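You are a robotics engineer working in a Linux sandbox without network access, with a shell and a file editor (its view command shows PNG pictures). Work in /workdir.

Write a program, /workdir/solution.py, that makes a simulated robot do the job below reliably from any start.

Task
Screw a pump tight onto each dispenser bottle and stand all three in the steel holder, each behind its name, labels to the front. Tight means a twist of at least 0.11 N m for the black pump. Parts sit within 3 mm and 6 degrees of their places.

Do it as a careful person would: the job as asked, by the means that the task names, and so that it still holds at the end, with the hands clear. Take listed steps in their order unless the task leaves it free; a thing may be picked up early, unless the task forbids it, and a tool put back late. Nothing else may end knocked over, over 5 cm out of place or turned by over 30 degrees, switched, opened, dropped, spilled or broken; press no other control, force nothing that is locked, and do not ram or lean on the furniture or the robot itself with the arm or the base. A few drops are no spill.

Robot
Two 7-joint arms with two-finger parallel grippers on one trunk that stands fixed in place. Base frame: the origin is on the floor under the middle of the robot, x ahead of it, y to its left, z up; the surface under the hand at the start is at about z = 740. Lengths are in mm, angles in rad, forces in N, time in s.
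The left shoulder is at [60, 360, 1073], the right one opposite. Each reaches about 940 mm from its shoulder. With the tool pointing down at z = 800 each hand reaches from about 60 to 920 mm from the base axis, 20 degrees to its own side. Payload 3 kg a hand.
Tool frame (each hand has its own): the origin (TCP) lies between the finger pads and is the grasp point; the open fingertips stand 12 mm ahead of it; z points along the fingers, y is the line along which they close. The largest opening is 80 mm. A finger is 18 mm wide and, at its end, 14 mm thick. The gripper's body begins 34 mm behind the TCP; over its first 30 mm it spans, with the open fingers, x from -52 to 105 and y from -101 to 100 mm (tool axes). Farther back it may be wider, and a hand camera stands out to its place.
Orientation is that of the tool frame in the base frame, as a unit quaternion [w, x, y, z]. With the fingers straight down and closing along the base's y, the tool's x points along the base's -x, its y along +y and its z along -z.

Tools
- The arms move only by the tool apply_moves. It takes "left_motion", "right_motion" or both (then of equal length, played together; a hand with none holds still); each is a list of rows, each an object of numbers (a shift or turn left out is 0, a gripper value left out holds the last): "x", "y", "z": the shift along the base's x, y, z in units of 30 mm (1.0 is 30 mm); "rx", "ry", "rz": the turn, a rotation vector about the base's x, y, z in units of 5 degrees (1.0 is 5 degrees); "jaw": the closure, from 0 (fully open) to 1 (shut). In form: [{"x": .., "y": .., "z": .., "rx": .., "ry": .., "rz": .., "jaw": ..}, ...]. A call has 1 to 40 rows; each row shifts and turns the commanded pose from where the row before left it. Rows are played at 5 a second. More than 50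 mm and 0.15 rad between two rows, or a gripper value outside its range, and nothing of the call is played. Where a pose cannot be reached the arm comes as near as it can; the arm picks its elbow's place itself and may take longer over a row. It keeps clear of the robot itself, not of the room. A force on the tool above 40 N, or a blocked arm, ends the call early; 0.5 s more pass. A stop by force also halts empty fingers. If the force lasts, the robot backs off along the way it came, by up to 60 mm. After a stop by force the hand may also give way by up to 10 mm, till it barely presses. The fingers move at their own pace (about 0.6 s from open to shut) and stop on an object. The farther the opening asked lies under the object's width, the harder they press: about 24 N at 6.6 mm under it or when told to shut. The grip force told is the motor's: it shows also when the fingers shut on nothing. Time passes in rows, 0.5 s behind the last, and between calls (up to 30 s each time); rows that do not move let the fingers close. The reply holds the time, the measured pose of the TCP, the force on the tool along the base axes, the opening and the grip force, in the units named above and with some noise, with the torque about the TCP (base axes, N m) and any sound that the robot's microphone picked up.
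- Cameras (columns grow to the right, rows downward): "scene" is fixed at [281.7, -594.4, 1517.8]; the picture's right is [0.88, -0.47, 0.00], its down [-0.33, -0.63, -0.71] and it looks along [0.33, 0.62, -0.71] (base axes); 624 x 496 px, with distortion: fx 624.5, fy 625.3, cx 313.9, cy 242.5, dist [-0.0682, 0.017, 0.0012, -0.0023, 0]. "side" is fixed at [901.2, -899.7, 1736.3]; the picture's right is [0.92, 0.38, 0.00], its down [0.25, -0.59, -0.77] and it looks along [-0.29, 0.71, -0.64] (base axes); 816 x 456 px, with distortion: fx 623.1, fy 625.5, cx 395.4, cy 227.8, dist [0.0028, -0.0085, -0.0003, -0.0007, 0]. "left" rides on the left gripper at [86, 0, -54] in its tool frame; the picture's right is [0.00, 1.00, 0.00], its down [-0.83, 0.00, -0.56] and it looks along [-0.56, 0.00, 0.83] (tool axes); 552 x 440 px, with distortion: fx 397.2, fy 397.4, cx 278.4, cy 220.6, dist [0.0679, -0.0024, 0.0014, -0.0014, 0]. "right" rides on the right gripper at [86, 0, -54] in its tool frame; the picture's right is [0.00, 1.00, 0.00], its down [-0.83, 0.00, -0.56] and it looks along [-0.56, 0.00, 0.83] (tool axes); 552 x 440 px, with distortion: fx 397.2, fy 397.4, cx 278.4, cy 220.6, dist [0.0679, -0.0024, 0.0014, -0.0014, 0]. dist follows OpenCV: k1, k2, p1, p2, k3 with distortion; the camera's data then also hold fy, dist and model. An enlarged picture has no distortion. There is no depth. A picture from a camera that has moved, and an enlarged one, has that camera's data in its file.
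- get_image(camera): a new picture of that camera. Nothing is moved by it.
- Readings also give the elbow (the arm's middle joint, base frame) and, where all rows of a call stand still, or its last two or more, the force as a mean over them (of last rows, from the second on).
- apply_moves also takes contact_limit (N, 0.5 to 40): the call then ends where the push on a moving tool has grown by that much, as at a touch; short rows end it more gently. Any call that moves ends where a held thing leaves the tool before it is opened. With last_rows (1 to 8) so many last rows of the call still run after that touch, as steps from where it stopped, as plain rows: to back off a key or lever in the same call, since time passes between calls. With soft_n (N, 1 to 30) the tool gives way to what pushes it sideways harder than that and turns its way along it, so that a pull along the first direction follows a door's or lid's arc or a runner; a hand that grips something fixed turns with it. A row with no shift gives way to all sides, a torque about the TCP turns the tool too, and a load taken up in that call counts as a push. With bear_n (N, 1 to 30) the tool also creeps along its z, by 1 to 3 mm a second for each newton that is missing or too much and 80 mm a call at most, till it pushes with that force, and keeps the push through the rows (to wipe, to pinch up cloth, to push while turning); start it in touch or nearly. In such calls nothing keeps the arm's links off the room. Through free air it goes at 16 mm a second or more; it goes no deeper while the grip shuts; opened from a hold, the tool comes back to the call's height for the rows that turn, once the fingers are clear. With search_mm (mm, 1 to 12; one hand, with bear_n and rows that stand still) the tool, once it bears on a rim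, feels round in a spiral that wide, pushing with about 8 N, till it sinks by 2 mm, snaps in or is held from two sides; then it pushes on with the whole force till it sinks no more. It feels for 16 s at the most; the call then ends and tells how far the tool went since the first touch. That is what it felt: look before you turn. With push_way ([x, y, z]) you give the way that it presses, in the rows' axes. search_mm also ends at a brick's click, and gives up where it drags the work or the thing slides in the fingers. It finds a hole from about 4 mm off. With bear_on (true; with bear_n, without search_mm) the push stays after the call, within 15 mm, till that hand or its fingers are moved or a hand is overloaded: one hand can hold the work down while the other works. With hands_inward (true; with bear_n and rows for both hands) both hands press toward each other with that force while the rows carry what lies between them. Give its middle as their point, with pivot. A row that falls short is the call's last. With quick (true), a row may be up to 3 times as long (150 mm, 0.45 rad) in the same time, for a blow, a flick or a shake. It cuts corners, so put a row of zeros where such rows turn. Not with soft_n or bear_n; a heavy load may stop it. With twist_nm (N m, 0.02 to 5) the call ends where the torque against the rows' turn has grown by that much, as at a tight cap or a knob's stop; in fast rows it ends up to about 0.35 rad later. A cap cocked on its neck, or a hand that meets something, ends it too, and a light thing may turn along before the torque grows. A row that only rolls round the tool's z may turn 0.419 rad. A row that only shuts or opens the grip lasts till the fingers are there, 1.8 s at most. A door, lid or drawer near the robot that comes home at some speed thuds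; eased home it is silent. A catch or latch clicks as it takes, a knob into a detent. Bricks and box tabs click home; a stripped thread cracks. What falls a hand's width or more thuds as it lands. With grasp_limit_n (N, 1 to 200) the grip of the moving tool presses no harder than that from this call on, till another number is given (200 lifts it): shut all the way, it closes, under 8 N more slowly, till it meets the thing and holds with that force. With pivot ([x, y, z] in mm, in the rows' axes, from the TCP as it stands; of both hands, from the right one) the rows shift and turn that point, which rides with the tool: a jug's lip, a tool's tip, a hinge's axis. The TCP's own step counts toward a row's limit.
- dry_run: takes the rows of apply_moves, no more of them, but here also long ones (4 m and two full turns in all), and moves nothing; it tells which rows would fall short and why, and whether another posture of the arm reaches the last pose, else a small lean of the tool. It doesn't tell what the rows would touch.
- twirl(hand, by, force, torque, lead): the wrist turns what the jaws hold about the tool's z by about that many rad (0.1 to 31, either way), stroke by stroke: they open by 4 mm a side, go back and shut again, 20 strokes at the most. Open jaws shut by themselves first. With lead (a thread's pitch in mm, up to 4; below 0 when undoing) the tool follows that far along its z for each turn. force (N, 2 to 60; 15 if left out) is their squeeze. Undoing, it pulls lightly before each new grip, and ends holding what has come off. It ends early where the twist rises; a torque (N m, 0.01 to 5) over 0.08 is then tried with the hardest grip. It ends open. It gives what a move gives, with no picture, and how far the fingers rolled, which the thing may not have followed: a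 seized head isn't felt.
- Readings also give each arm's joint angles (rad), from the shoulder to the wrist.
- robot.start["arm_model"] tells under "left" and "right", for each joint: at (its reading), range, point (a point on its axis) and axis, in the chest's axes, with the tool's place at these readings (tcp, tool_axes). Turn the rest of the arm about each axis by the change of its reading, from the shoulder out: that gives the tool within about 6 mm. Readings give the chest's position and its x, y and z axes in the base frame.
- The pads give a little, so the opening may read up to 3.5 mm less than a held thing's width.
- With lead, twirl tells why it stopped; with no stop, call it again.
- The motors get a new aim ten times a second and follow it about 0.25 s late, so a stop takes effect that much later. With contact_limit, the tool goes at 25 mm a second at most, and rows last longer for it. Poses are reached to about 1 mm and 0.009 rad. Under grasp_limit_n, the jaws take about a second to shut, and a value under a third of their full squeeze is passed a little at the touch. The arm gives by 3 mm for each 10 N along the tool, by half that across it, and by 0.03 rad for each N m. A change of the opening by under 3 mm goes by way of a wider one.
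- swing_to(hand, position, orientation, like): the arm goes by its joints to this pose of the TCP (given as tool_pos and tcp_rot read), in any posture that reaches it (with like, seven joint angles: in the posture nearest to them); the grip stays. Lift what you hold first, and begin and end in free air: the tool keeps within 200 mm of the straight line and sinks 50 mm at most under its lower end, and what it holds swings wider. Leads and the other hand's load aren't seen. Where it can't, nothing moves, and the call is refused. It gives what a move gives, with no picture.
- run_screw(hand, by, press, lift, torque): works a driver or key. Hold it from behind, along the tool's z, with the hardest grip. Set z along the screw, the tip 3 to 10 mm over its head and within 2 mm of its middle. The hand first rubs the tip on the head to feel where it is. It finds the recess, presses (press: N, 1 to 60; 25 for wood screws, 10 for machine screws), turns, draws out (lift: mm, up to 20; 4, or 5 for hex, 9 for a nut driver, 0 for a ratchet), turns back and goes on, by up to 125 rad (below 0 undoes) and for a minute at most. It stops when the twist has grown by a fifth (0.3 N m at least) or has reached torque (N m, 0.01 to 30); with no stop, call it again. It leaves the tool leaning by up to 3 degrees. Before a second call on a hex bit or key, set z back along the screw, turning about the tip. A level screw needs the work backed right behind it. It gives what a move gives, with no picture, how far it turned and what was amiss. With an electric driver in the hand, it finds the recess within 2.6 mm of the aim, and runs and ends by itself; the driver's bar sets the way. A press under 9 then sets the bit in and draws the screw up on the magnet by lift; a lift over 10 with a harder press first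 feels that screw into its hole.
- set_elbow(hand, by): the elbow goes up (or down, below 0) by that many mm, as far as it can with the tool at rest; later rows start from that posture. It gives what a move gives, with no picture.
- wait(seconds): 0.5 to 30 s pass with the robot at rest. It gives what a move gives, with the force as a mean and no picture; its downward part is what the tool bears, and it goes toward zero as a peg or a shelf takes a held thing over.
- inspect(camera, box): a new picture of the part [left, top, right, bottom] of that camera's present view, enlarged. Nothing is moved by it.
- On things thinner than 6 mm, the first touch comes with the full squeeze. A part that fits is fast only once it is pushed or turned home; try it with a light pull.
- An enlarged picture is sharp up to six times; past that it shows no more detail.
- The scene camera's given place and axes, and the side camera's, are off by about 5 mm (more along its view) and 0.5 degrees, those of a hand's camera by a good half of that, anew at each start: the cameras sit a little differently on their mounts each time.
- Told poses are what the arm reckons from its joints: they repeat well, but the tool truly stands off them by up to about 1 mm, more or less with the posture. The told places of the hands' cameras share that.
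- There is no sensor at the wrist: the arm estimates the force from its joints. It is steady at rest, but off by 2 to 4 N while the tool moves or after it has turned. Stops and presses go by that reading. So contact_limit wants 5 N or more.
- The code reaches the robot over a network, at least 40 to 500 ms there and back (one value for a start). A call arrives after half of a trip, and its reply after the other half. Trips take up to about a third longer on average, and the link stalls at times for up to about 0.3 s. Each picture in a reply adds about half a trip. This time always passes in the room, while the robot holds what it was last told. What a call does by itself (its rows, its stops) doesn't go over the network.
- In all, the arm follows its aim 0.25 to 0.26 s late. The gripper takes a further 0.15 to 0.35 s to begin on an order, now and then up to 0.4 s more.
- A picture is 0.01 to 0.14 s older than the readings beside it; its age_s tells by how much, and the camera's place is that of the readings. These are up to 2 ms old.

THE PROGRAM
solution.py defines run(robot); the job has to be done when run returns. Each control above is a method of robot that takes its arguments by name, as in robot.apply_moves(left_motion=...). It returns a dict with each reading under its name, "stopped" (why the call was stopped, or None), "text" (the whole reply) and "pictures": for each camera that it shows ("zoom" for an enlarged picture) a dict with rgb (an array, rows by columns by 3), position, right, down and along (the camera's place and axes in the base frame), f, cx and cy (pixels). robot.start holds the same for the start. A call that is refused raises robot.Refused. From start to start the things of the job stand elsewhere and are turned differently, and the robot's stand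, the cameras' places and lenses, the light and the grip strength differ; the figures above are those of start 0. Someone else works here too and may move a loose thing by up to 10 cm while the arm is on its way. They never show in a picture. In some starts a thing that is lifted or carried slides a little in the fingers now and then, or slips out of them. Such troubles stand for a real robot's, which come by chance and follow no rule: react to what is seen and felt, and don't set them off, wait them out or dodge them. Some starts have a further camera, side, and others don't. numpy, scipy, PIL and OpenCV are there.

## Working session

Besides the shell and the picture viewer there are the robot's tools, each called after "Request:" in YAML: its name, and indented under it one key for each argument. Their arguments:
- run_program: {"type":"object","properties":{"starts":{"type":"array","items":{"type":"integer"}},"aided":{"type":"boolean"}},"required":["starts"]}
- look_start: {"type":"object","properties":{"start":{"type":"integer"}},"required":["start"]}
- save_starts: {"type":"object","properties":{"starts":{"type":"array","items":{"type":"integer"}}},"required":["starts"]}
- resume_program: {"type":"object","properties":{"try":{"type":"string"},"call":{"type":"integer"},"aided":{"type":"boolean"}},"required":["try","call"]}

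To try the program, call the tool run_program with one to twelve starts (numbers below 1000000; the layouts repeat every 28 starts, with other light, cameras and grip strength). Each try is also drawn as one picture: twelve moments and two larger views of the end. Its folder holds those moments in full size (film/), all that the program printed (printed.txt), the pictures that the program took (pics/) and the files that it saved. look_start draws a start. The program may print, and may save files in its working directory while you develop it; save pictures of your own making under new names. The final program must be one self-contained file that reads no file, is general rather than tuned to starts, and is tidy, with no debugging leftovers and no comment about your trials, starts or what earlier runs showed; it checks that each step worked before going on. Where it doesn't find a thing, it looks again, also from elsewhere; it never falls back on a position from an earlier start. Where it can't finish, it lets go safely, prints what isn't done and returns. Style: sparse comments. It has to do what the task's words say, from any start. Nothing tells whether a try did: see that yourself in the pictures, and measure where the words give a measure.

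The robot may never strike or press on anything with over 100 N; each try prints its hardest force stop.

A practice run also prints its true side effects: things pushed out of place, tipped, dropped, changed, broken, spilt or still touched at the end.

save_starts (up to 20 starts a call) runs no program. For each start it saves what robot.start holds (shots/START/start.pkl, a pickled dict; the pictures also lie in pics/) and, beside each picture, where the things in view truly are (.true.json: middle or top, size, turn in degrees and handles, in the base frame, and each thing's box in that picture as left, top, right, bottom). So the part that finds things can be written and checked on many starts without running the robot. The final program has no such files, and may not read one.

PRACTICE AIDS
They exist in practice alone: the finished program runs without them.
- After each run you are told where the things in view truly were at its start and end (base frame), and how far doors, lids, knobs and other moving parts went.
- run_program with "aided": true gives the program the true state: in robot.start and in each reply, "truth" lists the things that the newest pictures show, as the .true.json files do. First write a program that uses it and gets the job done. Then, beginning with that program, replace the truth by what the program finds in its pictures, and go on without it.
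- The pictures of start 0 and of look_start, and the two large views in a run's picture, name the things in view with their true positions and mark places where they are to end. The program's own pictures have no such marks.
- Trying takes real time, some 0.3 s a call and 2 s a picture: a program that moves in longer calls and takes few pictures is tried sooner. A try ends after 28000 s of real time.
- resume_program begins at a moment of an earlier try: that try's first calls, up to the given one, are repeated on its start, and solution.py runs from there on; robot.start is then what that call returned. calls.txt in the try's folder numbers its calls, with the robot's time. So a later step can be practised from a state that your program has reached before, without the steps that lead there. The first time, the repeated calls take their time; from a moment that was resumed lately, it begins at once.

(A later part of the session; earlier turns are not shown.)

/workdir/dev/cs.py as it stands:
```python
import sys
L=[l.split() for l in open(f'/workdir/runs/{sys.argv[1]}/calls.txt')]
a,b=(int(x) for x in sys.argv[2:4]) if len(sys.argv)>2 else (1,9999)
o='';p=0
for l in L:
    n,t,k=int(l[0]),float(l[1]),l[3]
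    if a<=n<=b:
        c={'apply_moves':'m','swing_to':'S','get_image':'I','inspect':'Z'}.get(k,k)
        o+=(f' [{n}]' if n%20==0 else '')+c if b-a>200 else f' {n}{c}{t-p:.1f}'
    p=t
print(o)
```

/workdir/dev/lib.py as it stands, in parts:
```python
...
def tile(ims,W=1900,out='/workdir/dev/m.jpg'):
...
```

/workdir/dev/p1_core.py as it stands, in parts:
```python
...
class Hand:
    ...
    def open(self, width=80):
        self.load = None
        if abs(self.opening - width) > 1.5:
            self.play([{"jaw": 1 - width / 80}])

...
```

View /workdir/runs/041_start56000/film.png

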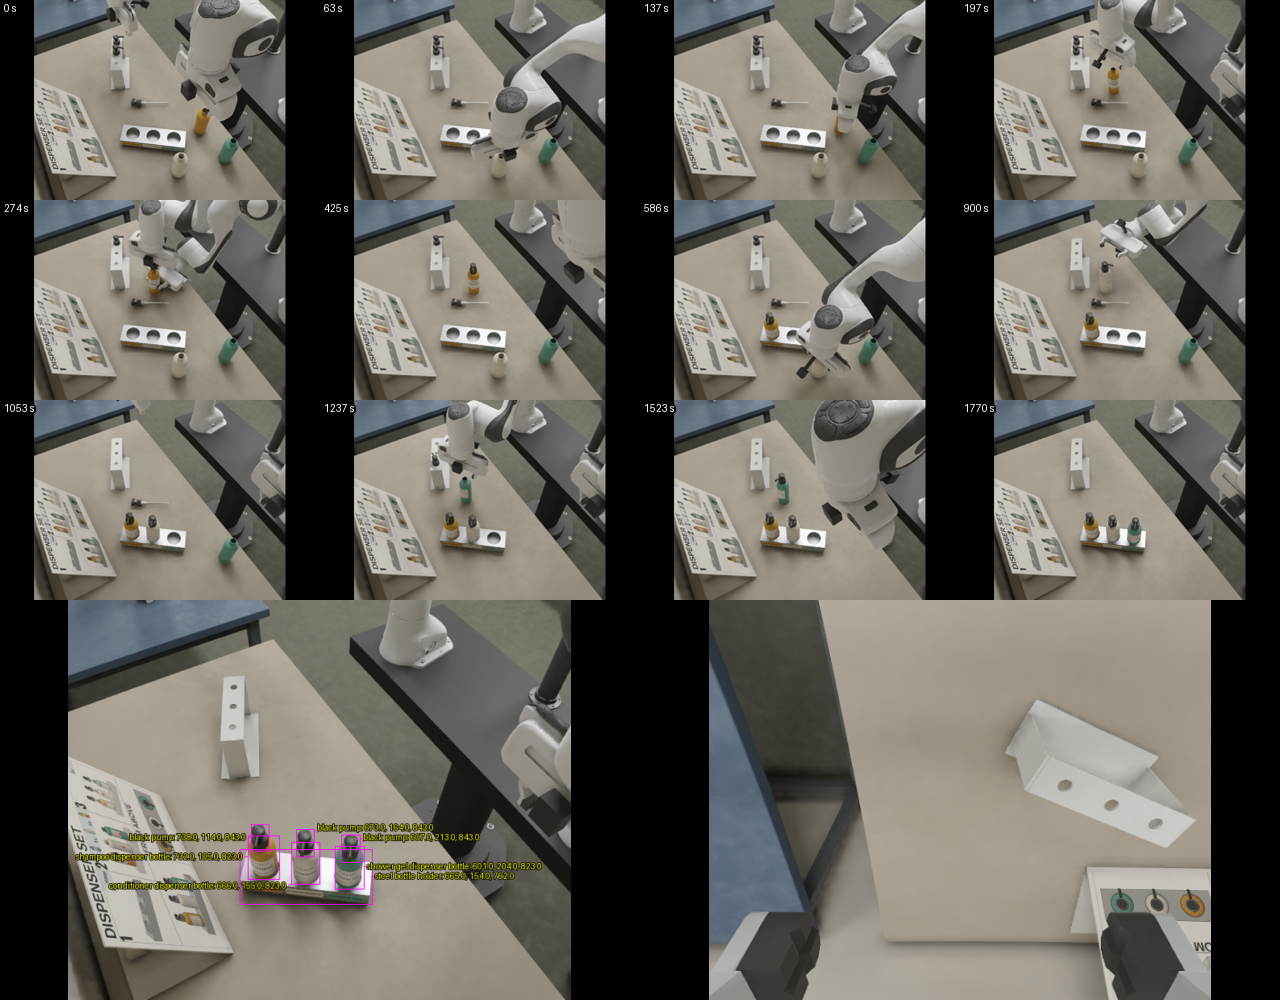

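```bash
cd /workdir; python dev/cs.py 041_start56000 658 790; echo; python dev/cs.py 041_start56011 318 398; echo; python dev/cs.py 041_start56019 620 710; cd dev; cat > t.py <<'E'
from lib import *
ims=[]
for s,sel in ((56000,slice(-27,-20)),):
    d=f'/workdir/runs/041_start{s}/pics/'
    L=[l.split() for l in open(d+'../calls.txt')]; Zs=[int(l[0]) for l in L if l[3]=='inspect']
    fs=sorted(glob.glob(d+'*zoom.png'),key=lambda f:int(os.path.basename(f).split('_')[0]))
    for n,f in zip(Zs,fs):
        if 700<n<845:
            im=cv2.resize(cv2.imread(f),(300,240)); cv2.putText(im,str(n),(5,15),0,.5,(0,0,255),1); ims.append(im)
tile(ims,1500)
E
python t.py
```

```text
 658I0.3 659m1.3 660m1.5 661m1.1 662m2.3 663m2.5 664m4.0 665m1.1 666m2.2 667m1.5 668m1.2 669m1.1 670m1.0 671m1.1 672m1.1 673m1.0 674m2.4 675m1.6 676m1.2 677m1.0 678m1.1 679m1.0 680m1.1 681m1.1 682m2.2 683m1.5 684m1.1 685m1.0 686m1.1 687m1.1 688m1.2 689m1.1 690m2.4 691m1.6 692m1.0 693m1.0 694m1.1 695m1.1 696m1.0 697m1.1 698m2.4 699m2.1 700m1.5 701m2.5 702m4.6 703m3.6 704m1.9 705m1.7 706m5.7 707Z0.4 708m1.2 709m3.1 710m1.0 711m1.1 712m1.1 713m1.0 714m1.9 715m4.7 716m1.9 717m2.3 718m1.6 719m5.8 720Z0.3 721m1.2 722m3.1 723m1.1 724m1.1 725m1.0 726m1.1 727m2.1 728m4.6 729m1.7 730m1.4 731m1.7 732m5.6 733Z0.4 734m1.3 735m3.1 736m1.6 737m2.3 738m1.1 739m1.1 740m1.0 741m1.0 742m1.1 743m1.1 744m1.0 745m1.1 746m1.4 747m1.6 748m5.8 749Z0.3 750m1.3 751m3.0 752m2.0 753m1.0 754m1.0 755m1.1 756m1.0 757m1.5 758m1.7 759m1.1 760Z0.3 761m1.3 762m3.0 763m1.1 764m1.1 765m1.0 766m1.1 767m2.0 768m1.1 769m1.1 770m1.0 771m1.1 772m1.4 773m1.7 774m1.0 775Z0.4 776m1.2 777m3.1 778m2.0 779m1.0 780m1.1 781m1.2 782m1.8 783m1.9 784S3.1 785m1.7 786m3.7 787m5.5 788S4.1 789S2.1 790I0.4

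 318Z0.4 319m1.3 320m3.1 321m1.0 322m1.1 323m1.0 324m1.1 325m1.9 326m2.9 327m2.7 328m2.4 329m2.3 330m2.4 331m1.3 332I0.4 333m1.3 334m1.5 335m1.0 336m2.3 337m2.5 338m3.9 339m1.0 340m1.0 341m1.1 342m1.0 343m1.1 344m2.1 345m1.9 346m1.5 347m2.4 348m4.9 349m3.9 350m1.9 351m1.7 352m5.6 353Z0.4 354m1.4 355m3.0 356m1.1 357m1.1 358m1.1 359m1.1 360m2.3 361m4.7 362m2.0 363m1.3 364m1.7 365m5.7 366Z0.4 367m1.3 368m3.0 369m1.1 370m1.1 371m1.1 372m1.0 373m3.0 374m4.7 375m1.6 376m1.5 377m1.7 378m5.6 379Z0.4 380m1.3 381m3.0 382m1.1 383m1.1 384m2.5 385m2.1 386m1.0 387m1.1 388m1.1 389m1.1 390m1.2 391m1.1 392m1.4 393m1.7 394Z0.4 395m1.7 396S3.1 397m1.5 398m3.7

 620Z0.5 621m1.4 622m3.2 623m1.1 624m1.1 625m1.2 626m1.2 627m2.0 628m2.9 629m3.8 630m3.7 631m1.6 632I0.4 633m1.4 634m1.5 635m1.2 636m2.3 637m2.5 638m4.0 639m1.2 640m1.2 641m1.1 642m1.2 643m1.1 644m2.3 645m1.6 646m1.7 647m2.5 648m4.8 649m1.4 650m1.9 651m1.9 652m5.8 653Z0.4 654m1.4 655m3.1 656m1.2 657m1.1 658m1.4 659m1.1 660m2.0 661m4.8 662m1.8 663m1.6 664m1.7 665m5.7 666Z0.5 667m1.5 668m3.2 669m1.2 670m1.1 671m1.1 672m1.3 673m2.0 674m4.7 675m2.0 676m1.5 677m1.8 678m5.8 679Z0.4 680m1.4 681m3.1 682m1.2 683m1.3 684m1.1 685m1.1 686m2.1 687m4.7 688m1.4 689m1.1 690m1.2 691m1.1 692m1.2 693m1.7 694m1.8 695m5.8 696Z0.4 697m1.5 698m3.2 699m2.0 700m1.2 701m1.1 702m1.1 703m1.5 704m1.8 705Z0.4 706m1.8 707S3.1 708m1.5 709m3.8 710S4.1
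```

View /workdir/dev/m.jpg

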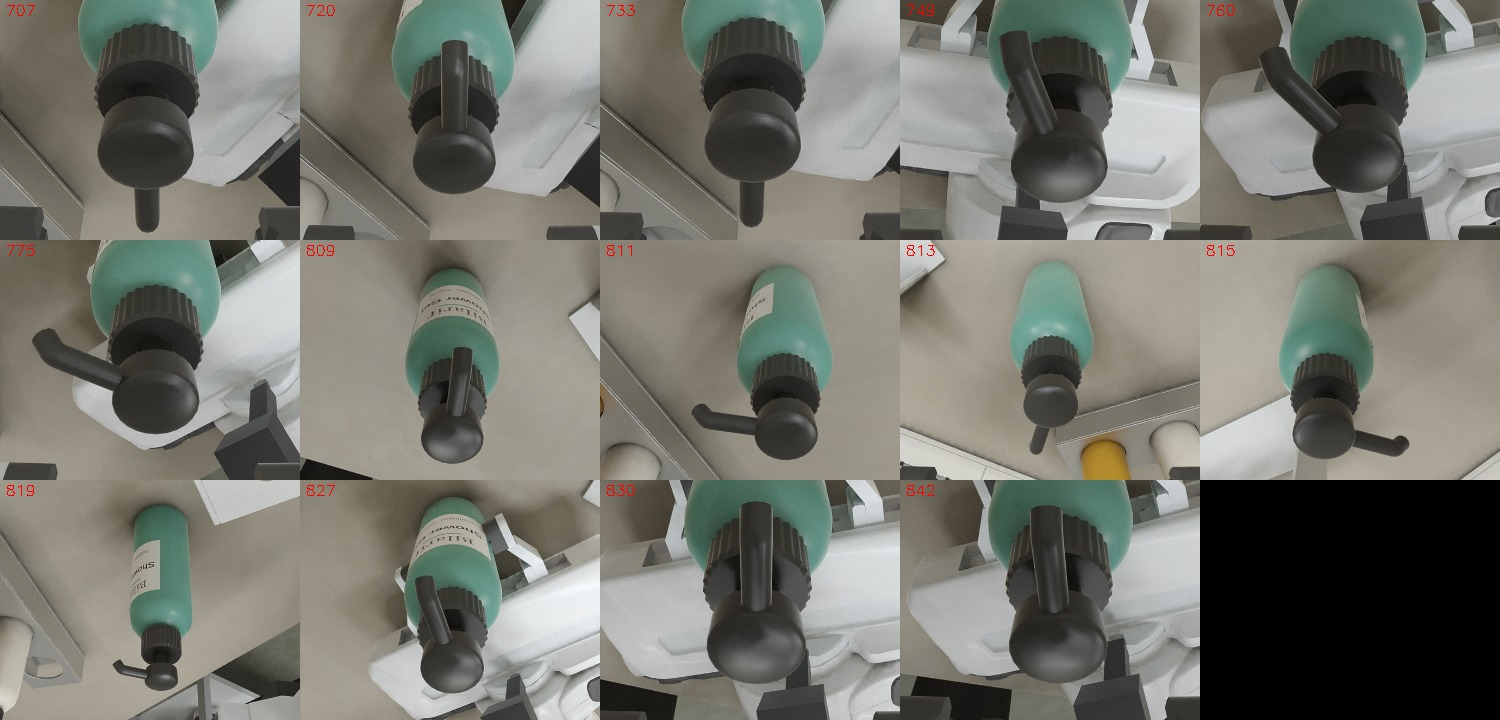

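```bash
cd /workdir && wc -l dev/p[0-9]_*.py && cat dev/p6_job.py
```

```text
  342 dev/p1_core.py
  139 dev/p2_shapes.py
  164 dev/p3_view.py
  300 dev/p4_find.py
  395 dev/p5_move.py
  392 dev/p6_job.py
 1732 total


# ---------------------------------------------------------------- the job

# Where the left hand looks over the table from, mirrored for the right: x, y, z, yaw and lean in degrees.
STATIONS = (480, 370, 1270, 180, 26), (630, 370, 1220, 180, 14), (590, 80, 1220, 180, 14), (480, 80, 1270, 180, 26)
MORE_STATIONS = (440, 440, 1130, 180, 38), (690, 400, 1090, 0, 12), (660, 100, 1090, 0, 12), (430, 130, 1130, 180, 38)
MOST_STEPS, MOST_SETBACKS = 60, 9
TIGHT, TURNING_GRIP, FIRM_GRIP = 0.11, 30, 38
HOLDS, HOLD_RISE = [Grasp(59, 51.5, yaw, 90) for yaw in range(-150, 31, 12)], 170.0
BACK_OFF = shift(z=-35)
ON_NECK = freedom((X, Y, 8 * Z))
HANDY, FORK = shift(520, -120), 24
# Where along a lying part the fingertips may push, and from how far off.
PUMP_PUSHES, BOTTLE_PUSHES = ((10, 32), (10, 55), (-60, 20), (-105, 20)), ((20, 44), (70, 44), (120, 44), (70, 65))
PUMP_LIFT, NECK_RIM = TUBE_LENGTH + 20, BOTTLE_HEIGHT - THREAD_START


class Job(Handler):
    def __init__(self, robot):
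        super().__init__(robot)
        self.brought = None

    def survey(self):
        """Looks over the whole table, and again from elsewhere if something is not found."""
        views = []
        for stations in (STATIONS, MORE_STATIONS):
            for hand in self.hands:
                self.park(self.other(hand))
                for x, y, z, yaw, lean in stations:
                    self.travel(hand, over((x, hand.side * y), z, yaw * DEG, lean * DEG))
                    hand.open()
                    views.append(hand.look())
            self.park(self.right)
            try:
                self.scene.update(views)
            except Trouble:
                if stations is MORE_STATIONS:
                    raise
            else:
                if not self.scene.missing():
                    return

    def true_up(self, hand):
        parts = [part for part in self.scene.bottles + self.scene.pumps if part.place is not None and part.standing]
        costs = [self.rate(hand, self.circuit(hand, part)).max() + (part.shape is PUMP) for part in parts]
        if np.isfinite(min(costs, default=np.inf)):
            self.look_round(hand, parts[np.argmin(costs)])
            self.park(hand)

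    def read_holder(self):
        holder = self.scene.holder
        for spread, flip in itertools.product(((0, -0.3, 0.3), (0.6, 0.9), (-0.6, -0.9)), (0, np.pi)):
            place = holder.place @ turn(flip * Z)
            sides = bearing(-place[:, 1]) + np.array(spread)
            hand = self.look_from(self.hands, apply(place, (0, -36, 20)), sides, (55, 62, 69, 76), (300, 240))
            if hand:
                self.scene.names = read_names(place, hand.look())
                self.park(hand)
            if self.scene.names:
                holder.place = place
                return
        raise Trouble("the names on the holder could not be read")

    def carry(self, part, grasps, targets, rise=CARRY, onto=None, rim=0.0):
        """Moves a part to the handiest of the targets; returns the hand that did, or None if there is no way."""
        free = targets and (part.standing or self.scene.rack_gap(part.shape, part.place) > 0)
        way = free and self.plan(part, grasps, targets, (HOVER, max(HOVER, rise)))
        if not way:
            return None
        hand, grasp, target = way
        self.take(hand, part, grasp)
        target = target @ inverse(part.frame) @ part.place
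        self.lift(hand, *(HOVER, 20) if self.scene.floor(part) > TABLE else (CARRY,))
        if not part.standing:
            self.draw_aside(hand)
        self.bring(hand, target, rise)
        if onto:
            relative = inverse(onto.place) @ target
            self.sight(hand, onto)
            target = onto.place @ relative
        self.feed(hand, target, rim)
        part.place = target
        hand.open(grasp.opening)
        hand.move(hand.aim @ shift(z=-50), raised(hand.aim @ shift(z=-50), HOVER - 50), speed=100)
        return hand

    def hold(self, bottle, spot):
        """What it costs to screw a pump on at a spot, and the left hand's best grasp there."""
        left, right = self.hands
        turning = raised(np.array(self.circuit(right, Part(BOTTLE, "", pose(spot)))), -44)
        cost = self.rate(right, turning, 46, PUMP_LIFT + 15, bottle).max()
        if np.isinf(cost):
            return cost, None
        goals = np.array([pose(spot) @ grasp.tool for grasp in HOLDS])
        costs = cost + self.rate(left, goals @ BACK_OFF, 80, HOLD_RISE, bottle)
        usable = np.flatnonzero(np.isfinite(costs))
        if len(usable):
            costs[usable] = np.maximum(costs[usable], cost + self.rate(left, goals[usable], 80, 0, bottle))
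            at_rack = [over(hook[:2, 3], hook[2, 3] + 70, np.pi) for hook in self.scene.hooks()]
            working = right.arm.natural(np.vstack([at_rack] + [raised(turning[1:3], z) for z in (0, 50, 100, 150)]))[0]
            above = left.arm.natural(raised(goals[usable] @ BACK_OFF, HOLD_RISE))[0]
            holding = left.arm.solve(goals[usable], above)[0]
            for k, posture in zip(usable, holding):
                gap = self.clearance(right, working, 46, bottle, posture).min()
                costs[k] += 40 / min(gap, 50) if gap > 14 else np.inf
        return costs.min(), HOLDS[costs.argmin()]

    def work_spots(self, bottle):
        """The places where one hand can hold the bottle while the other turns, the best first."""
        scene, found = self.scene, []
        spots = scene.free_spots(bottle, 55)
        lengths = sum(np.linalg.norm(spots - part.place[:3, 3], axis=1) for part in (bottle, scene.rack))
        extras = lengths / 400 + 150 / scene.inside_edge(spots)
        for k in np.argsort(extras):
            cost = self.hold(bottle, spots[k])[0] if len(found) < 24 else np.inf
            if np.isfinite(cost):
                found.append((cost + extras[k], k))
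        return [pose(spots[k]) for _, k in sorted(found)]

    def bring_to_work(self, bottle):
        """Stands a bottle on a work spot or, failing that, anywhere."""
        best = self.work_spots(bottle)
        anywhere = [] if bottle.standing and not bottle.tight else map(pose, self.scene.free_spots(bottle, 55)[::3])
        choices = best[:2], best[2::2], anywhere
        if not any(self.carry(bottle, grasps_for(bottle), all_round(choice)) for choice in choices):
            self.lay_handy(bottle)

    def hang_up(self, pump):
        """Hangs a lying pump in the rack, where it can be taken from above."""
        scene = self.scene
        hooks = [raised(hook, 8) for hook in scene.hooks()
                 if all(apart(hook, other.place) > 20 for other in scene.pumps if other.standing)]
        if not self.carry(pump, grasps_for(pump), all_round(hooks, 15), PUMP_LIFT):
            self.lay_handy(pump)

    def lay_handy(self, part):
        """Lays a part that can't be set upright from where it lies in the open, its top toward the robot."""
        resting = lying(COLLAR_RADIUS) @ shift(z=40) if part.shape is PUMP else lying(BOTTLE_RADIUS) @ shift(z=-85)
        if part.standing:
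            raise Trouble(f"there is no way to move the {part.name}")
        for room in (150, 125, 100):
            spots = [upright(spot, 3) for spot in self.scene.free_spots(part, room)[::2]]
            spots = sorted((spot for spot in spots if apart(spot, part.place) > 60), key=lambda s: apart(s, HANDY))
            places = [spot @ turn(yaw * DEG * Z) @ resting for spot in spots for yaw in (180, 145, 215)]
            if any(self.carry(part, flat_grasps(part), choice) for choice in (places[:12], places[12:])):
                return
        self.sweep_out(part)

    def sweeps(self, hand, part):
        """The cost, first and last tool pose of ways to push a lying part to where there is more room."""
        spots = PUMP_PUSHES if part.shape is PUMP else BOTTLE_PUSHES
        tools = np.array([over((0, 0), 20 + abs(lean) / 13, yaw * DEG, lean * DEG)
                          for yaw in range(0, 360, 15) for lean in range(-45, 46, 15)])
        for (height, gap), angle in itertools.product(spots, range(-120, 121, 30)):
            way = heading(bearing(part.place[:, 2]) + angle * DEG)
            track = apply(at_height(part.rested(), TABLE), height * Z) + np.outer(range(0, 101, 20), way)
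            rooms, firsts = self.scene.room(track, part), pose(track[0] - gap * way) @ tools
            for k, room in enumerate(rooms):
                lasts = pose(track[k] - track[0]) @ firsts
                costs = self.rate(hand, lasts, FORK, HOVER, part if k else None)
                if np.isinf(costs).all() or room < min(rooms[0], 30):
                    break
                if k > 1:
                    yield costs.min() - (room - rooms[0]) / 10 - k / 2, firsts[costs.argmin()], lasts[costs.argmin()]
                firsts = firsts[np.isfinite(costs)]

    def sweep_out(self, part):
        """Pushes a lying part that can't be taken where it is into the open."""
        options = [(*sweep, hand) for hand in self.hands for sweep in self.sweeps(hand, part)]
        if not options:
            raise Trouble(f"there is no way to move the {part.name}")
        (_, *ends, hand), before = min(options, key=lambda option: option[0]), part.place
        hand.open(FORK)
        self.travel(hand, raised(ends[0], HOVER))
        self.sight(hand, part, least=0.25)
        first, last = pose(difference(before, part.place)[0]) @ ends
        self.come_down(hand, first, part)
        hand.go(last, contact_limit=9)
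        hand.move(raised(hand.aim, HOVER), speed=60)

    def steady(self, bottle, grasp):
        """The left hand takes hold of a standing bottle while the right one watches."""
        left, right, foot = self.left, self.right, bottle.place[:3, 3]
        opposite = bearing(grasp.tool[:, 2]) + np.array([0, -0.5, 0.5, -1, 1, -1.4, 1.4])
        left.open()
        self.park(right)
        goal = pose(foot) @ grasp.tool
        self.travel(left, raised(goal @ BACK_OFF, HOLD_RISE))
        if not self.look_from([right], foot + 90 * Z, opposite, (42, 50), (380,)):
            raise Trouble(f"there is no place to watch the {bottle.name} bottle from")
        self.sight(right, bottle, freedom((2 * X, 2 * Y)), 0.35)
        if np.linalg.norm(bottle.place[:3, 3] - foot) > 4:
            raise Trouble(f"the {bottle.name} bottle has moved")
        left.move(raised(goal @ BACK_OFF, 90), speed=80)
        if left.lower(goal @ BACK_OFF) > 3:
            raise Trouble("the left hand met something")
        left.way_out = [goal @ BACK_OFF, raised(goal @ BACK_OFF, HOLD_RISE)]
        left.move(goal, speed=40)
        left.settle(goal)
        if abs(left.shut() - grasp.width) > 4:
            raise Trouble(f"the fingers missed the {bottle.name} bottle")
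        options = [over(foot, TABLE + 235, side) for side in opposite]
        self.travel(right, options[np.argmin(self.rate(right, options))])
        self.sight(right, bottle, least=0.35)

    def room_to_turn(self, posture):
        arm = self.right.arm
        return (arm.high[6] - posture[..., 6] if arm.roll_sign > 0 else posture[..., 6] - arm.low[6]) - 0.3

    def turning_grasps(self, place):
        """The grasps on a pump from which the wrist can go on turning, the best first."""
        grasps = collar_grasps(0)
        postures, slack = self.right.arm.natural([place @ grasp.tool for grasp in grasps])
        rooms = self.room_to_turn(postures) * (slack > 0.1)
        return [grasps[k] for k in np.lexsort((-rooms, [grasp.cost for grasp in grasps])) if rooms[k] > 0.5]

    def take_collar(self, pump, force=TURNING_GRIP):
        grasps = self.turning_grasps(pump.place)
        if not grasps:
            raise Trouble("the pump is out of reach")
        self.take(self.right, pump, grasps[0], ON_NECK, force)
        self.right.load = None

    def fetch_pump(self, seat):
        """Takes a pump from the rack and brings its tube into the bottle."""
        right = self.right
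        for pump in sorted((pump for pump in self.scene.pumps if pump.standing), key=lambda p: apart(p.place, seat)):
            way = self.plan(pump, self.turning_grasps(seat), [raised(seat, 60)], (PUMP_LIFT, 95), [right])
            if way:
                break
        else:
            raise Trouble("no pump can be taken from the rack")
        self.take(right, pump, way[1])
        self.lift(right, PUMP_LIFT)
        self.bring(right, seat, PUMP_LIFT + 8)
        self.feed(right, seat, NECK_RIM)
        self.scene.pumps.remove(pump)
        return pump

    def twist(self):
        """The twist between the two hands; only its changes tell anything."""
        return (self.right.read("torque")[2] - self.left.read("torque")[2]) / 2

    def stroke(self, bottle, pump):
        """Turns the pump until it holds back or the wrist is at its end, lets go and returns the twist it bore."""
        right = self.right
        snug, twists = right.opening, [self.twist()]
        # Fingers that slip far round a tight collar would get caught on the spout.
        room = min(self.room_to_turn(right.joints), max(THREAD_TURN - bottle.turned, 0) + 24 * DEG)
        while room > 3 * DEG:
            angle = min(room, np.clip(THREAD_TURN - 30 * DEG - bottle.turned, 6 * DEG, 150 * DEG))
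            room, bottle.turned = room - angle, bottle.turned + angle
            right.move(right.aim @ shift(z=THREAD_LEAD * angle) @ turn(angle * Z))
            snug, twists = min(snug, right.opening), twists[-7:] + [self.twist()]
            # Fingers that slip ride up on the collar's corners.
            if angle < 7 * DEG and (right.opening > snug + 0.45 or twists[-1] > min(twists) + 0.35):
                break
        held, borne = right.pose @ right.grip, self.twist()
        pump.place = upright(pump.place[:2, 3], held[2, 3], yaw_of(held))
        right.open(46)
        return borne - self.twist()

    def fit_pump(self, bottle, hold):
        """Screws a pump tight onto a bottle, its spout over the label."""
        right = self.right
        views = self.look_round(right, bottle)
        if bottle.shape is BOTTLE:
            label = read_label(bottle, views)
            self.steady(bottle, hold)
            pump, bottle.turned = self.fetch_pump(bottle.place @ shift(z=THREAD_START) @ turn(label * Z)), 0.0
        else:
            place = fit(PUMP_TOP, bottle.place @ shift(z=THREAD_START), views, ON_NECK, (10, 8, 6, 4, 2))
            pump = Part(PUMP, "pump", fit(PUMP_TOP, spout_turned(place, views), views, STANDING))
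            self.steady(bottle, hold)
            self.take_collar(pump)
        right.load, pump.place = None, right.pose @ right.grip
        bottle.shape, bottle.place = DISPENSER, upright(bottle.place[:2, 3], TABLE, yaw_of(pump.place))
        on_rim = pump.place[2, 3] > TABLE + THREAD_START + NECK_RIM / 2
        right.play([{}] * 8, bear_n=8, **{"search_mm": 4} if on_rim else {})
        right.aim = right.pose
        twists = [0.0]
        for _ in range(10):
            twists.append(self.stroke(bottle, pump))
            right.move(raised(right.aim, HOVER), speed=100)
            # The twist is told roughly, so it counts only where it is ample or felt twice at the thread's end.
            if twists[-1] > 3 * TIGHT or min(twists[-2:]) > 1.5 * TIGHT and bottle.turned > THREAD_TURN:
                self.sight(right, pump, ON_NECK)
                bottle.tight = pump.place[2, 3] < TABLE + THREAD_SEAT + 2
            if bottle.tight:
                return self.let_go()
            self.take_collar(pump, FIRM_GRIP if bottle.turned > THREAD_TURN else TURNING_GRIP)
        raise Trouble("the pump did not come tight")

    def examine(self, bottle):
        """Looks at a finished dispenser from all sides, and tells whether it stands right in the holder."""
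        costs = [self.rate(hand, self.circuit(hand, bottle)).max() for hand in self.hands]
        if np.isfinite(min(costs)):
            hand = self.hands[np.argmin(costs)]
            views = self.look_round(hand, bottle)
            if bottle.label is None:
                bottle.label = read_label(bottle, views)
            self.park(hand)
        if bottle.label is not None:
            step, spin = difference(self.scene.hole(bottle), bottle.place @ turn(bottle.label * Z))
            bottle.checked = np.linalg.norm(step) < 5 and np.linalg.norm(spin) < 3 * DEG
        return bottle.checked

    def stand(self, bottle):
        """Stands a finished dispenser behind its name, its label to the front."""
        if self.examine(bottle):
            return
        targets = [] if bottle.label is None else [self.scene.hole(bottle) @ turn(-bottle.label * Z)]
        hand = self.carry(bottle, grasps_for(bottle), targets, HOVER, self.scene.holder, HOLDER_HEIGHT - HOLDER_FLOOR)
        if not hand:
            return self.bring_to_work(bottle)
        self.sight(hand, bottle, least=0.3)
        self.sight(hand, self.scene.holder)
        self.park(hand)
        self.examine(bottle)

    def advance(self, bottle):
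        """Takes the next step with a bottle."""
        if bottle.place is None:
            raise Trouble(f"the {bottle.name} bottle was not found")
        if not bottle.standing:
            return self.bring_to_work(bottle)
        if bottle.tight:
            return self.stand(bottle)
        if bottle.shape is BOTTLE and not any(pump.standing for pump in self.scene.pumps):
            if not self.scene.pumps:
                raise Trouble("no pump was found")
            return self.hang_up(self.scene.pumps[0])
        cost, hold = self.hold(bottle, bottle.place[:3, 3])
        if cost < (np.inf if bottle is self.brought or bottle.shape is DISPENSER else 8):
            return self.fit_pump(bottle, hold)
        self.bring_to_work(bottle)
        self.brought = bottle

    def let_go(self):
        """Puts back what the hands hold and brings them clear."""
        for hand in (self.right, self.left):
            if hand.load and hand.opening > 2:
                with contextlib.suppress(Trouble, self.robot.Refused):
                    self.travel(hand, hand.way_back[0])
                hand.sink(hand.way_back[1])
            hand.open(hand.opening + 16 if hand.opening < 36 else 46 if hand.opening < 48 else 80)
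            way, hand.way_out = hand.way_out, []
            way = way or [raised(hand.aim, np.clip(1000 - hand.aim[2, 3], 0, 160))]
            if hand.go(*way, speed=80):
                hand.open()
                hand.go(*way, speed=80)
            with contextlib.suppress(Trouble, self.robot.Refused):
                self.park(hand)

    def to_do(self):
        """The unfinished bottles: one that is begun first, then the one nearest to the middle."""
        return sorted((bottle for bottle in self.scene.bottles if not bottle.checked),
                      key=lambda b: (b.setbacks // 3, b.shape is BOTTLE, b is not self.brought,
                                     np.inf if b.place is None else b.place[1, 3]))

    def work(self):
        for _ in range(MOST_STEPS):
            bottle = (self.to_do() or self.scene.bottles)[0]
            if bottle.setbacks >= MOST_SETBACKS:
                return
            try:
                self.survey()
                if not self.to_do():
                    return
                bottle = self.to_do()[0]
                self.variety = bottle.setbacks
                for hand in self.hands:
                    if hand.doubt == 1:
                        self.true_up(hand)
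                if not self.scene.names:
                    self.read_holder()
                self.advance(bottle)
                bottle.setbacks = 0
            except (Trouble, self.robot.Refused) as trouble:
                print(f"Trying again: {trouble}.")
                bottle.setbacks += 1
                self.brought = self.brought if bottle.setbacks < 2 else None
                self.let_go()


def run(robot):
    job = Job(robot)
    job.work()
    for bottle in job.to_do():
        lack = "does not stand right in the holder" if bottle.tight else "has no tight pump and is not in the holder"
        print(f"Not done: the {bottle.name} bottle {lack}.")
```

```bash
cd /workdir && cat dev/p1_core.py; cat dev/mk.sh; cat dev/cs.py; cat dev/sum.sh
```

```text
"""Screws a pump onto each of three dispenser bottles and stands them in their holder.

Lengths are in mm and angles in rad; a pose is a 4 x 4 matrix in the base frame.
"""
import contextlib
import functools
import itertools

import cv2
import numpy as np
from numpy.linalg import inv as inverse
from scipy import ndimage
from scipy.sparse.csgraph import dijkstra
from scipy.spatial.transform import Rotation

TABLE = 740.0
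DEG = np.pi / 180
X, Y, Z = np.eye(3)


class Trouble(Exception):
    """A step did not work; the job goes on from a fresh look."""


class NoWay(Trouble):
    """An arm can't get somewhere without coming too close to something."""


# ---------------------------------------------------------------- poses

def unit(v):
    v = np.asarray(v, float)
    return v / np.maximum(np.linalg.norm(v, axis=-1, keepdims=True), 1e-9)


def wrap(angle):
    return (angle + np.pi) % (2 * np.pi) - np.pi


def bearing(v):
    return np.arctan2(v[1], v[0])


def heading(angle):
    return np.array([np.cos(angle), np.sin(angle), 0.0])


def pose(place=(0, 0, 0), axes=np.eye(3)):
    result = np.eye(4)
    result[:3, :3], result[:3, 3] = axes, place
    return result


def shift(x=0.0, y=0.0, z=0.0):
    return pose((x, y, z))


def turn(vector):
    return pose(axes=cv2.Rodrigues(np.asarray(vector, float))[0])


def upright(xy, z, yaw=0.0):
    return shift(xy[0], xy[1], z) @ turn(yaw * Z)


def apply(t, points):
    return np.asarray(points, float) @ t[:3, :3].T + t[:3, 3]


def raised(t, by):
    return shift(z=by) @ t


def at_height(t, z):
    return raised(t, z - t[2, 3])


def yaw_of(t):
    return bearing(t[:, 0])


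def difference(a, b):
    """The shift and the rotation vector that lead from pose a to pose b."""
    return b[:3, 3] - a[:3, 3], Rotation.from_matrix(b[:3, :3] @ a[:3, :3].T).as_rotvec()


def nudged(t, step, spin):
    return pose(t[:3, 3] + step, turn(spin)[:3, :3] @ t[:3, :3])


def apart(a, b):
    return float(np.linalg.norm(a[:2, 3] - b[:2, 3]))


def over(xy, z, yaw, lean=0.0):
    """A tool pose with the fingers down and the camera toward yaw; lean turns the fingers that way."""
    return upright(xy, z, yaw) @ turn(np.pi * X) @ turn(lean * Y)


# ---------------------------------------------------------------- arms

def box_points(xs, ys, zs, spacing=1e9):
    """Points on the surface of a box; by default its corners."""
    lines = [np.linspace(a, b, int((b - a) / spacing) + 2) for a, b in (xs, ys, zs)]
    grid = np.array(list(itertools.product(*lines)))
    return grid[((grid == grid.min(0)) | (grid == grid.max(0))).any(1)]


HAND_BODY = np.vstack([
    box_points((-20, 20), (-101, 101), (-110, -34), 18),
    box_points((-52, -30), (-16, 16), (-82, -46), 18),
    box_points((76, 110), (-13, 13), (-83, -49), 18),
    box_points((25, 76), (-6, 6), (-95, -70), 18),
])


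def finger_points(opening):
    inner = opening / 2
    one = np.vstack([box_points((-9, 9), (inner, inner + 14), (-6, 12)),
                     box_points((-11, 11), (inner + 12, inner + 26), (-34, -22))])
    return np.vstack([one, one * (1, -1, 1)])


class Arm:
    """Kinematics and outline of one arm, for many postures at a time."""

    def __init__(self, model, chest, side):
        self.home = np.array(model["at"])
        self.axes = unit(model["axis"]) @ chest[:3, :3].T
        self.points = apply(chest, model["point"])
        self.low, self.high = np.array(model["range"]).T
        tool_axes = Rotation.from_matrix(np.array(model["tool_axes"]).T).as_matrix()
        self.tool = chest @ pose(model["tcp"], tool_axes)
        self.shoulder, elbow, wrist = self.points[0], self.points[3], self.points[4]
        along = self.axes[4] * np.sign(self.axes[4] @ (wrist - elbow))
        inward = -side * self.axes[5] * np.sign(self.axes[5][1])
        behind = [apply(self.tool, (0, 0, -z)) for z in (130, 165, 207, 240)]
        self.balls = [(3, elbow, 80), (3, wrist - 290 * along, 62), (4, wrist - 220 * along, 58),
                      (4, wrist - 160 * along + 40 * inward, 52), (4, wrist - 100 * along + 75 * inward, 45),
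                      (4, wrist - 50 * along + 85 * inward, 45), (4, wrist + 80 * inward, 56), (4, wrist, 58),
                      (5, (wrist + behind[2]) / 2, 54), (5, behind[0], 45), (5, behind[1], 45),
                      (5, behind[2], 47), (5, behind[3], 47),
                      (6, apply(self.tool, (0, 68, -130)), 28), (6, apply(self.tool, (0, -68, -130)), 28)]

    def links(self, q):
        frames, total = [], np.eye(4)
        for axis, point, angle in zip(self.axes, self.points, (q - self.home).T):
            cross = np.cross(np.eye(3), axis)
            step = np.tile(np.eye(4), (len(q), 1, 1))
            step[:, :3, :3] += (np.sin(angle)[:, None, None] * cross
                                + (1 - np.cos(angle))[:, None, None] * (cross @ cross))
            step[:, :3, 3] = point - step[:, :3, :3] @ point
            total = total @ step
            frames.append(total)
        return frames

    def tools(self, q):
        return self.links(q)[-1] @ self.tool

    def solve(self, goals, seeds, rounds=30):
        """Postures for the goals, and how far each stays from a joint's end (below 0: not reached)."""
        goals = np.asarray(goals).reshape(-1, 4, 4)
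        q = np.broadcast_to(seeds, (len(goals), 7)).copy()
        miss = np.ones(len(goals))
        for _ in range(rounds):
            live = np.flatnonzero(miss > 5e-4)
            if not len(live):
                break
            frames = self.links(q[live])
            tool = frames[-1] @ self.tool
            spin = Rotation.from_matrix(goals[live, :3, :3] @ tool[:, :3, :3].transpose(0, 2, 1)).as_rotvec()
            error = np.hstack([(goals[live, :3, 3] - tool[:, :3, 3]) / 400, spin])
            miss[live] = np.linalg.norm(error, axis=1)
            jacobian = np.empty((len(live), 6, 7))
            for j, frame in enumerate(frames):
                axis = frame[:, :3, :3] @ self.axes[j]
                lever = tool[:, :3, 3] - frame[:, :3, :3] @ self.points[j] - frame[:, :3, 3]
                jacobian[:, :3, j], jacobian[:, 3:, j] = np.cross(axis, lever) / 400, axis
            back = jacobian.transpose(0, 2, 1)
            step = (back @ np.linalg.solve(jacobian @ back + 1e-3 * np.eye(6), error[..., None]))[..., 0]
            step *= np.minimum(1, 0.3 / np.maximum(np.abs(step).max(1, keepdims=True), 1e-9))
            q[live] = np.clip(q[live] + step, self.low, self.high)
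        # The elbow is stretched at 0.47 rad, well before its stop.
        slack = np.minimum(np.minimum(q - self.low, self.high - q).min(1), (q[:, 3] - 0.47) / 2.5)
        return q, np.where(miss < 3e-3, slack, -1.0)

    def natural(self, goals, twists=(0.0, 1.6, -1.6)):
        """Like solve, beginning with the elbow up and the wrist unwound."""
        goals = np.asarray(goals).reshape(-1, 4, 4)
        out = goals[:, :3, 3] - 200 * goals[:, :3, 2] - self.shoulder
        seeds = np.tile([0, 0.2, 0, 2.0, twists[0], 0.95, 0], (len(goals), 1))
        seeds[:, 0] = np.arctan2(out[:, 1], out[:, 0]) * np.sign(self.axes[0][2])
        middle = (self.low[6] + self.high[6]) / 2
        seeds[:, 6] = middle
        relative = self.tools(seeds)[:, :3, :3].transpose(0, 2, 1) @ goals[:, :3, :3]
        roll = np.arctan2(relative[:, 1, 0] - relative[:, 0, 1], relative[:, 0, 0] + relative[:, 1, 1])
        seeds[:, 6] = np.clip(middle + roll * self.roll_sign, self.low[6], self.high[6])
        postures, slack = self.solve(goals, seeds)
        again = (slack < 0.1) & (goals[:, 2, 2] > -0.85) & (np.linalg.norm(out, axis=1) < 900)
        if len(twists) > 1 and again.any():
            postures[again], slack[again] = self.natural(goals[again], twists[1:])
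        return postures, slack

    @property
    def roll_sign(self):
        return np.sign(self.axes[6] @ self.tool[:3, 2])

    def outline(self, q, opening):
        """Centres (postures, points, 3) and radii of balls that cover forearm and hand."""
        frames = self.links(np.atleast_2d(q))
        tool = frames[-1] @ self.tool
        hand = np.vstack([HAND_BODY, finger_points(opening)])
        centres = [frames[j][:, None, :3, :3] @ c + frames[j][:, None, :3, 3] for j, c, _ in self.balls]
        centres.append(hand @ tool[:, :3, :3].transpose(0, 2, 1) + tool[:, None, :3, 3])
        return np.concatenate(centres, 1), np.r_[[r for _, _, r in self.balls], np.zeros(len(hand))]


class Hand:
    """Moves one hand and takes its pictures."""

    def __init__(self, robot, name, readings):
        self.robot, self.name, self.readings = robot, name, readings
        self.side = 1 if name == "left" else -1
        chest = pose(readings["chest position"], np.array(readings["chest axes"]).T)
        self.arm = Arm(readings["arm_model"][name], chest, self.side)
        self.aim = self.pose
        self.load, self.grip, self.width = None, None, 0.0
        self.way_back, self.way_out = None, []
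        self.mount, self.doubt = np.eye(4), 1.0
        self.first_view = View(robot.start["pictures"][name], self)

    def read(self, key):
        return np.array(self.readings[f"{self.name}_{key}"], float)

    @property
    def pose(self):
        return pose(self.read("tool_pos"), Rotation.from_quat(np.roll(self.read("tcp_rot"), -1)).as_matrix())

    @property
    def joints(self):
        return self.read("joint angles")

    @property
    def opening(self):
        return float(self.read("grip_width"))

    @property
    def keeps_hold(self):
        return abs(self.opening - self.width) < 3

    def play(self, rows, **options):
        """Plays the rows and returns why they were stopped, or None."""
        for first in range(0, len(rows), 40):
            reply = self.robot.apply_moves(**{f"{self.name}_motion": rows[first:first + 40]}, **options)
            self.readings.update(reply)
            if reply["stopped"]:
                return reply["stopped"]
        return None

    @staticmethod
    def row(step, spin):
        return dict(zip(("x", "y", "z", "rx", "ry", "rz"), map(float, np.r_[step / 30, spin / (5 * DEG)])))

    def go(self, *goals, speed=200, **options):
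        """Moves through the goals in straight lines and returns why it was stopped, or None."""
        rows = []
        for goal in goals:
            step, spin = difference(self.aim, goal)
            count = int(max(np.linalg.norm(step) / (0.2 * speed), np.linalg.norm(spin) / 0.145)) + 1
            rows += [self.row(step / count, spin / count)] * count
            self.aim = goal
        stopped = self.play(rows, **options)
        step, spin = difference(self.aim, self.pose)
        if np.linalg.norm(step) > 10 or np.linalg.norm(spin) > 4 * DEG:
            stopped = stopped or "it fell short"
        if stopped or np.linalg.norm(step) > 2 and self.read("grip_force") < 5:
            self.aim = self.pose
        return stopped

    def move(self, *goals, **options):
        stopped = self.go(*goals, **options)
        if stopped:
            raise Trouble(f"the {self.name} hand did not get through: {stopped}")

    def way_to(self, goal, count):
        """Poses on the straight way to a goal, rolling in the sense that the wrist allows."""
        roll = self.arm.roll_sign * (self.arm.natural(goal)[0][0, 6] - self.joints[6])
        step, spin = difference(self.aim @ turn(roll * Z), goal)
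        shares = np.arange(1, count + 1) / count
        return np.array([nudged(self.aim @ turn(share * roll * Z), share * step, share * spin) for share in shares])

    def settle(self, goal, within=0.3):
        """Trims the aim until the measured place is the goal's."""
        for _ in range(4):
            step, spin = difference(self.pose, goal)
            if np.linalg.norm(step[:2]) < within and abs(step[2]) < 1:
                break
            self.move(nudged(self.aim, 0.7 * step, 0.5 * spin))

    def swing(self, goal, like):
        quaternion = np.roll(Rotation.from_matrix(goal[:3, :3]).as_quat(), 1)
        reply = self.robot.swing_to(hand=self.name, position=goal[:3, 3].tolist(),
                                    orientation=quaternion.tolist(), like=like.tolist())
        self.readings.update(reply)
        self.aim = self.pose
        if reply["stopped"]:
            raise Trouble(f"the {self.name} arm did not get through: {reply['stopped']}")

    def lower(self, goal, speed=25):
        """Goes down to the goal or till something bears; returns the height that is left."""
        for _ in range(3):
            before = self.pose[2, 3]
            if not self.go(goal, speed=speed, contact_limit=7 if speed > 20 else 5):
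                break
            if before - self.pose[2, 3] < 1.5:
                break
        return self.pose[2, 3] - goal[2, 3]

    def sink(self, z, speed=25):
        return self.lower(raised(self.aim, z - self.pose[2, 3]), speed) if self.pose[2, 3] > z + 1 else 0.0

    def open(self, width=80):
        self.load = None
        if abs(self.opening - width) > 1.5:
            self.play([{"jaw": 1 - width / 80}])

    def shut(self, force=200):
        self.play([{"jaw": 1.0}], grasp_limit_n=force)
        self.width = self.opening
        return self.width

    def look(self, points=None):
        """A new view; with points, enlarged to the part of the picture that holds them."""
        if points is None:
            return View(self.robot.get_image(camera=self.name)["pictures"][self.name], self)
        whole = self.first_view
        seen = whole.project(apply(whole.tool @ inverse(self.pose), points))
        size = np.array(whole.image.shape[1::-1])
        half = size * np.clip((np.ptp(seen, axis=0) / size).max() / 2 + 0.04, 0.1, 0.5)
        middle = np.clip((seen.min(0) + seen.max(0)) / 2, half, size - half)
        box = np.r_[middle - half, middle + half].astype(int).tolist()
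        return View(self.robot.inspect(camera=self.name, box=box)["pictures"]["zoom"], self)
cd /workdir; cat dev/p[0-9]_*.py dev/dbg.py dev/trace.py > solution.py; [ -n "$1" ] && echo "MOST_STEPS=$1" >> solution.py; [ -n "$2" ] && cat dev/$2 >> solution.py; python -m pyflakes solution.py 2>/dev/null; python -c "import solution"
import sys
L=[l.split() for l in open(f'/workdir/runs/{sys.argv[1]}/calls.txt')]
a,b=(int(x) for x in sys.argv[2:4]) if len(sys.argv)>2 else (1,9999)
o='';p=0
for l in L:
    n,t,k=int(l[0]),float(l[1]),l[3]
    if a<=n<=b:
        c={'apply_moves':'m','swing_to':'S','get_image':'I','inspect':'Z'}.get(k,k)
        o+=(f' [{n}]' if n%20==0 else '')+c if b-a>200 else f' {n}{c}{t-p:.1f}'
    p=t
print(o)
cd /workdir; for d in runs/$1_*; do echo "== ${d#*start} $(grep -a 'stroke=>' $d/log.txt | awk '$4>718 || $3>0.16 {printf "%s@%s ",$3,$4}') $(grep -a -o 'heard: [a-z, ]*' $d/log.txt | tr '\n' ';')"; grep -a -e '^!!' -e 'Traceback' -e 'Not done' $d/log.txt | sed -e 's/did not get through: stopped//' -e 's/; the commanded.*//' -e 's/ sup [0-9.]*//' | cut -c1-135; grep -a "^Trying" $d/log.txt | grep -a -v -e "^Trying again: the" -e "^Trying again: no pump" -e "^Trying again: a label" | cut -c1-135; done
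```

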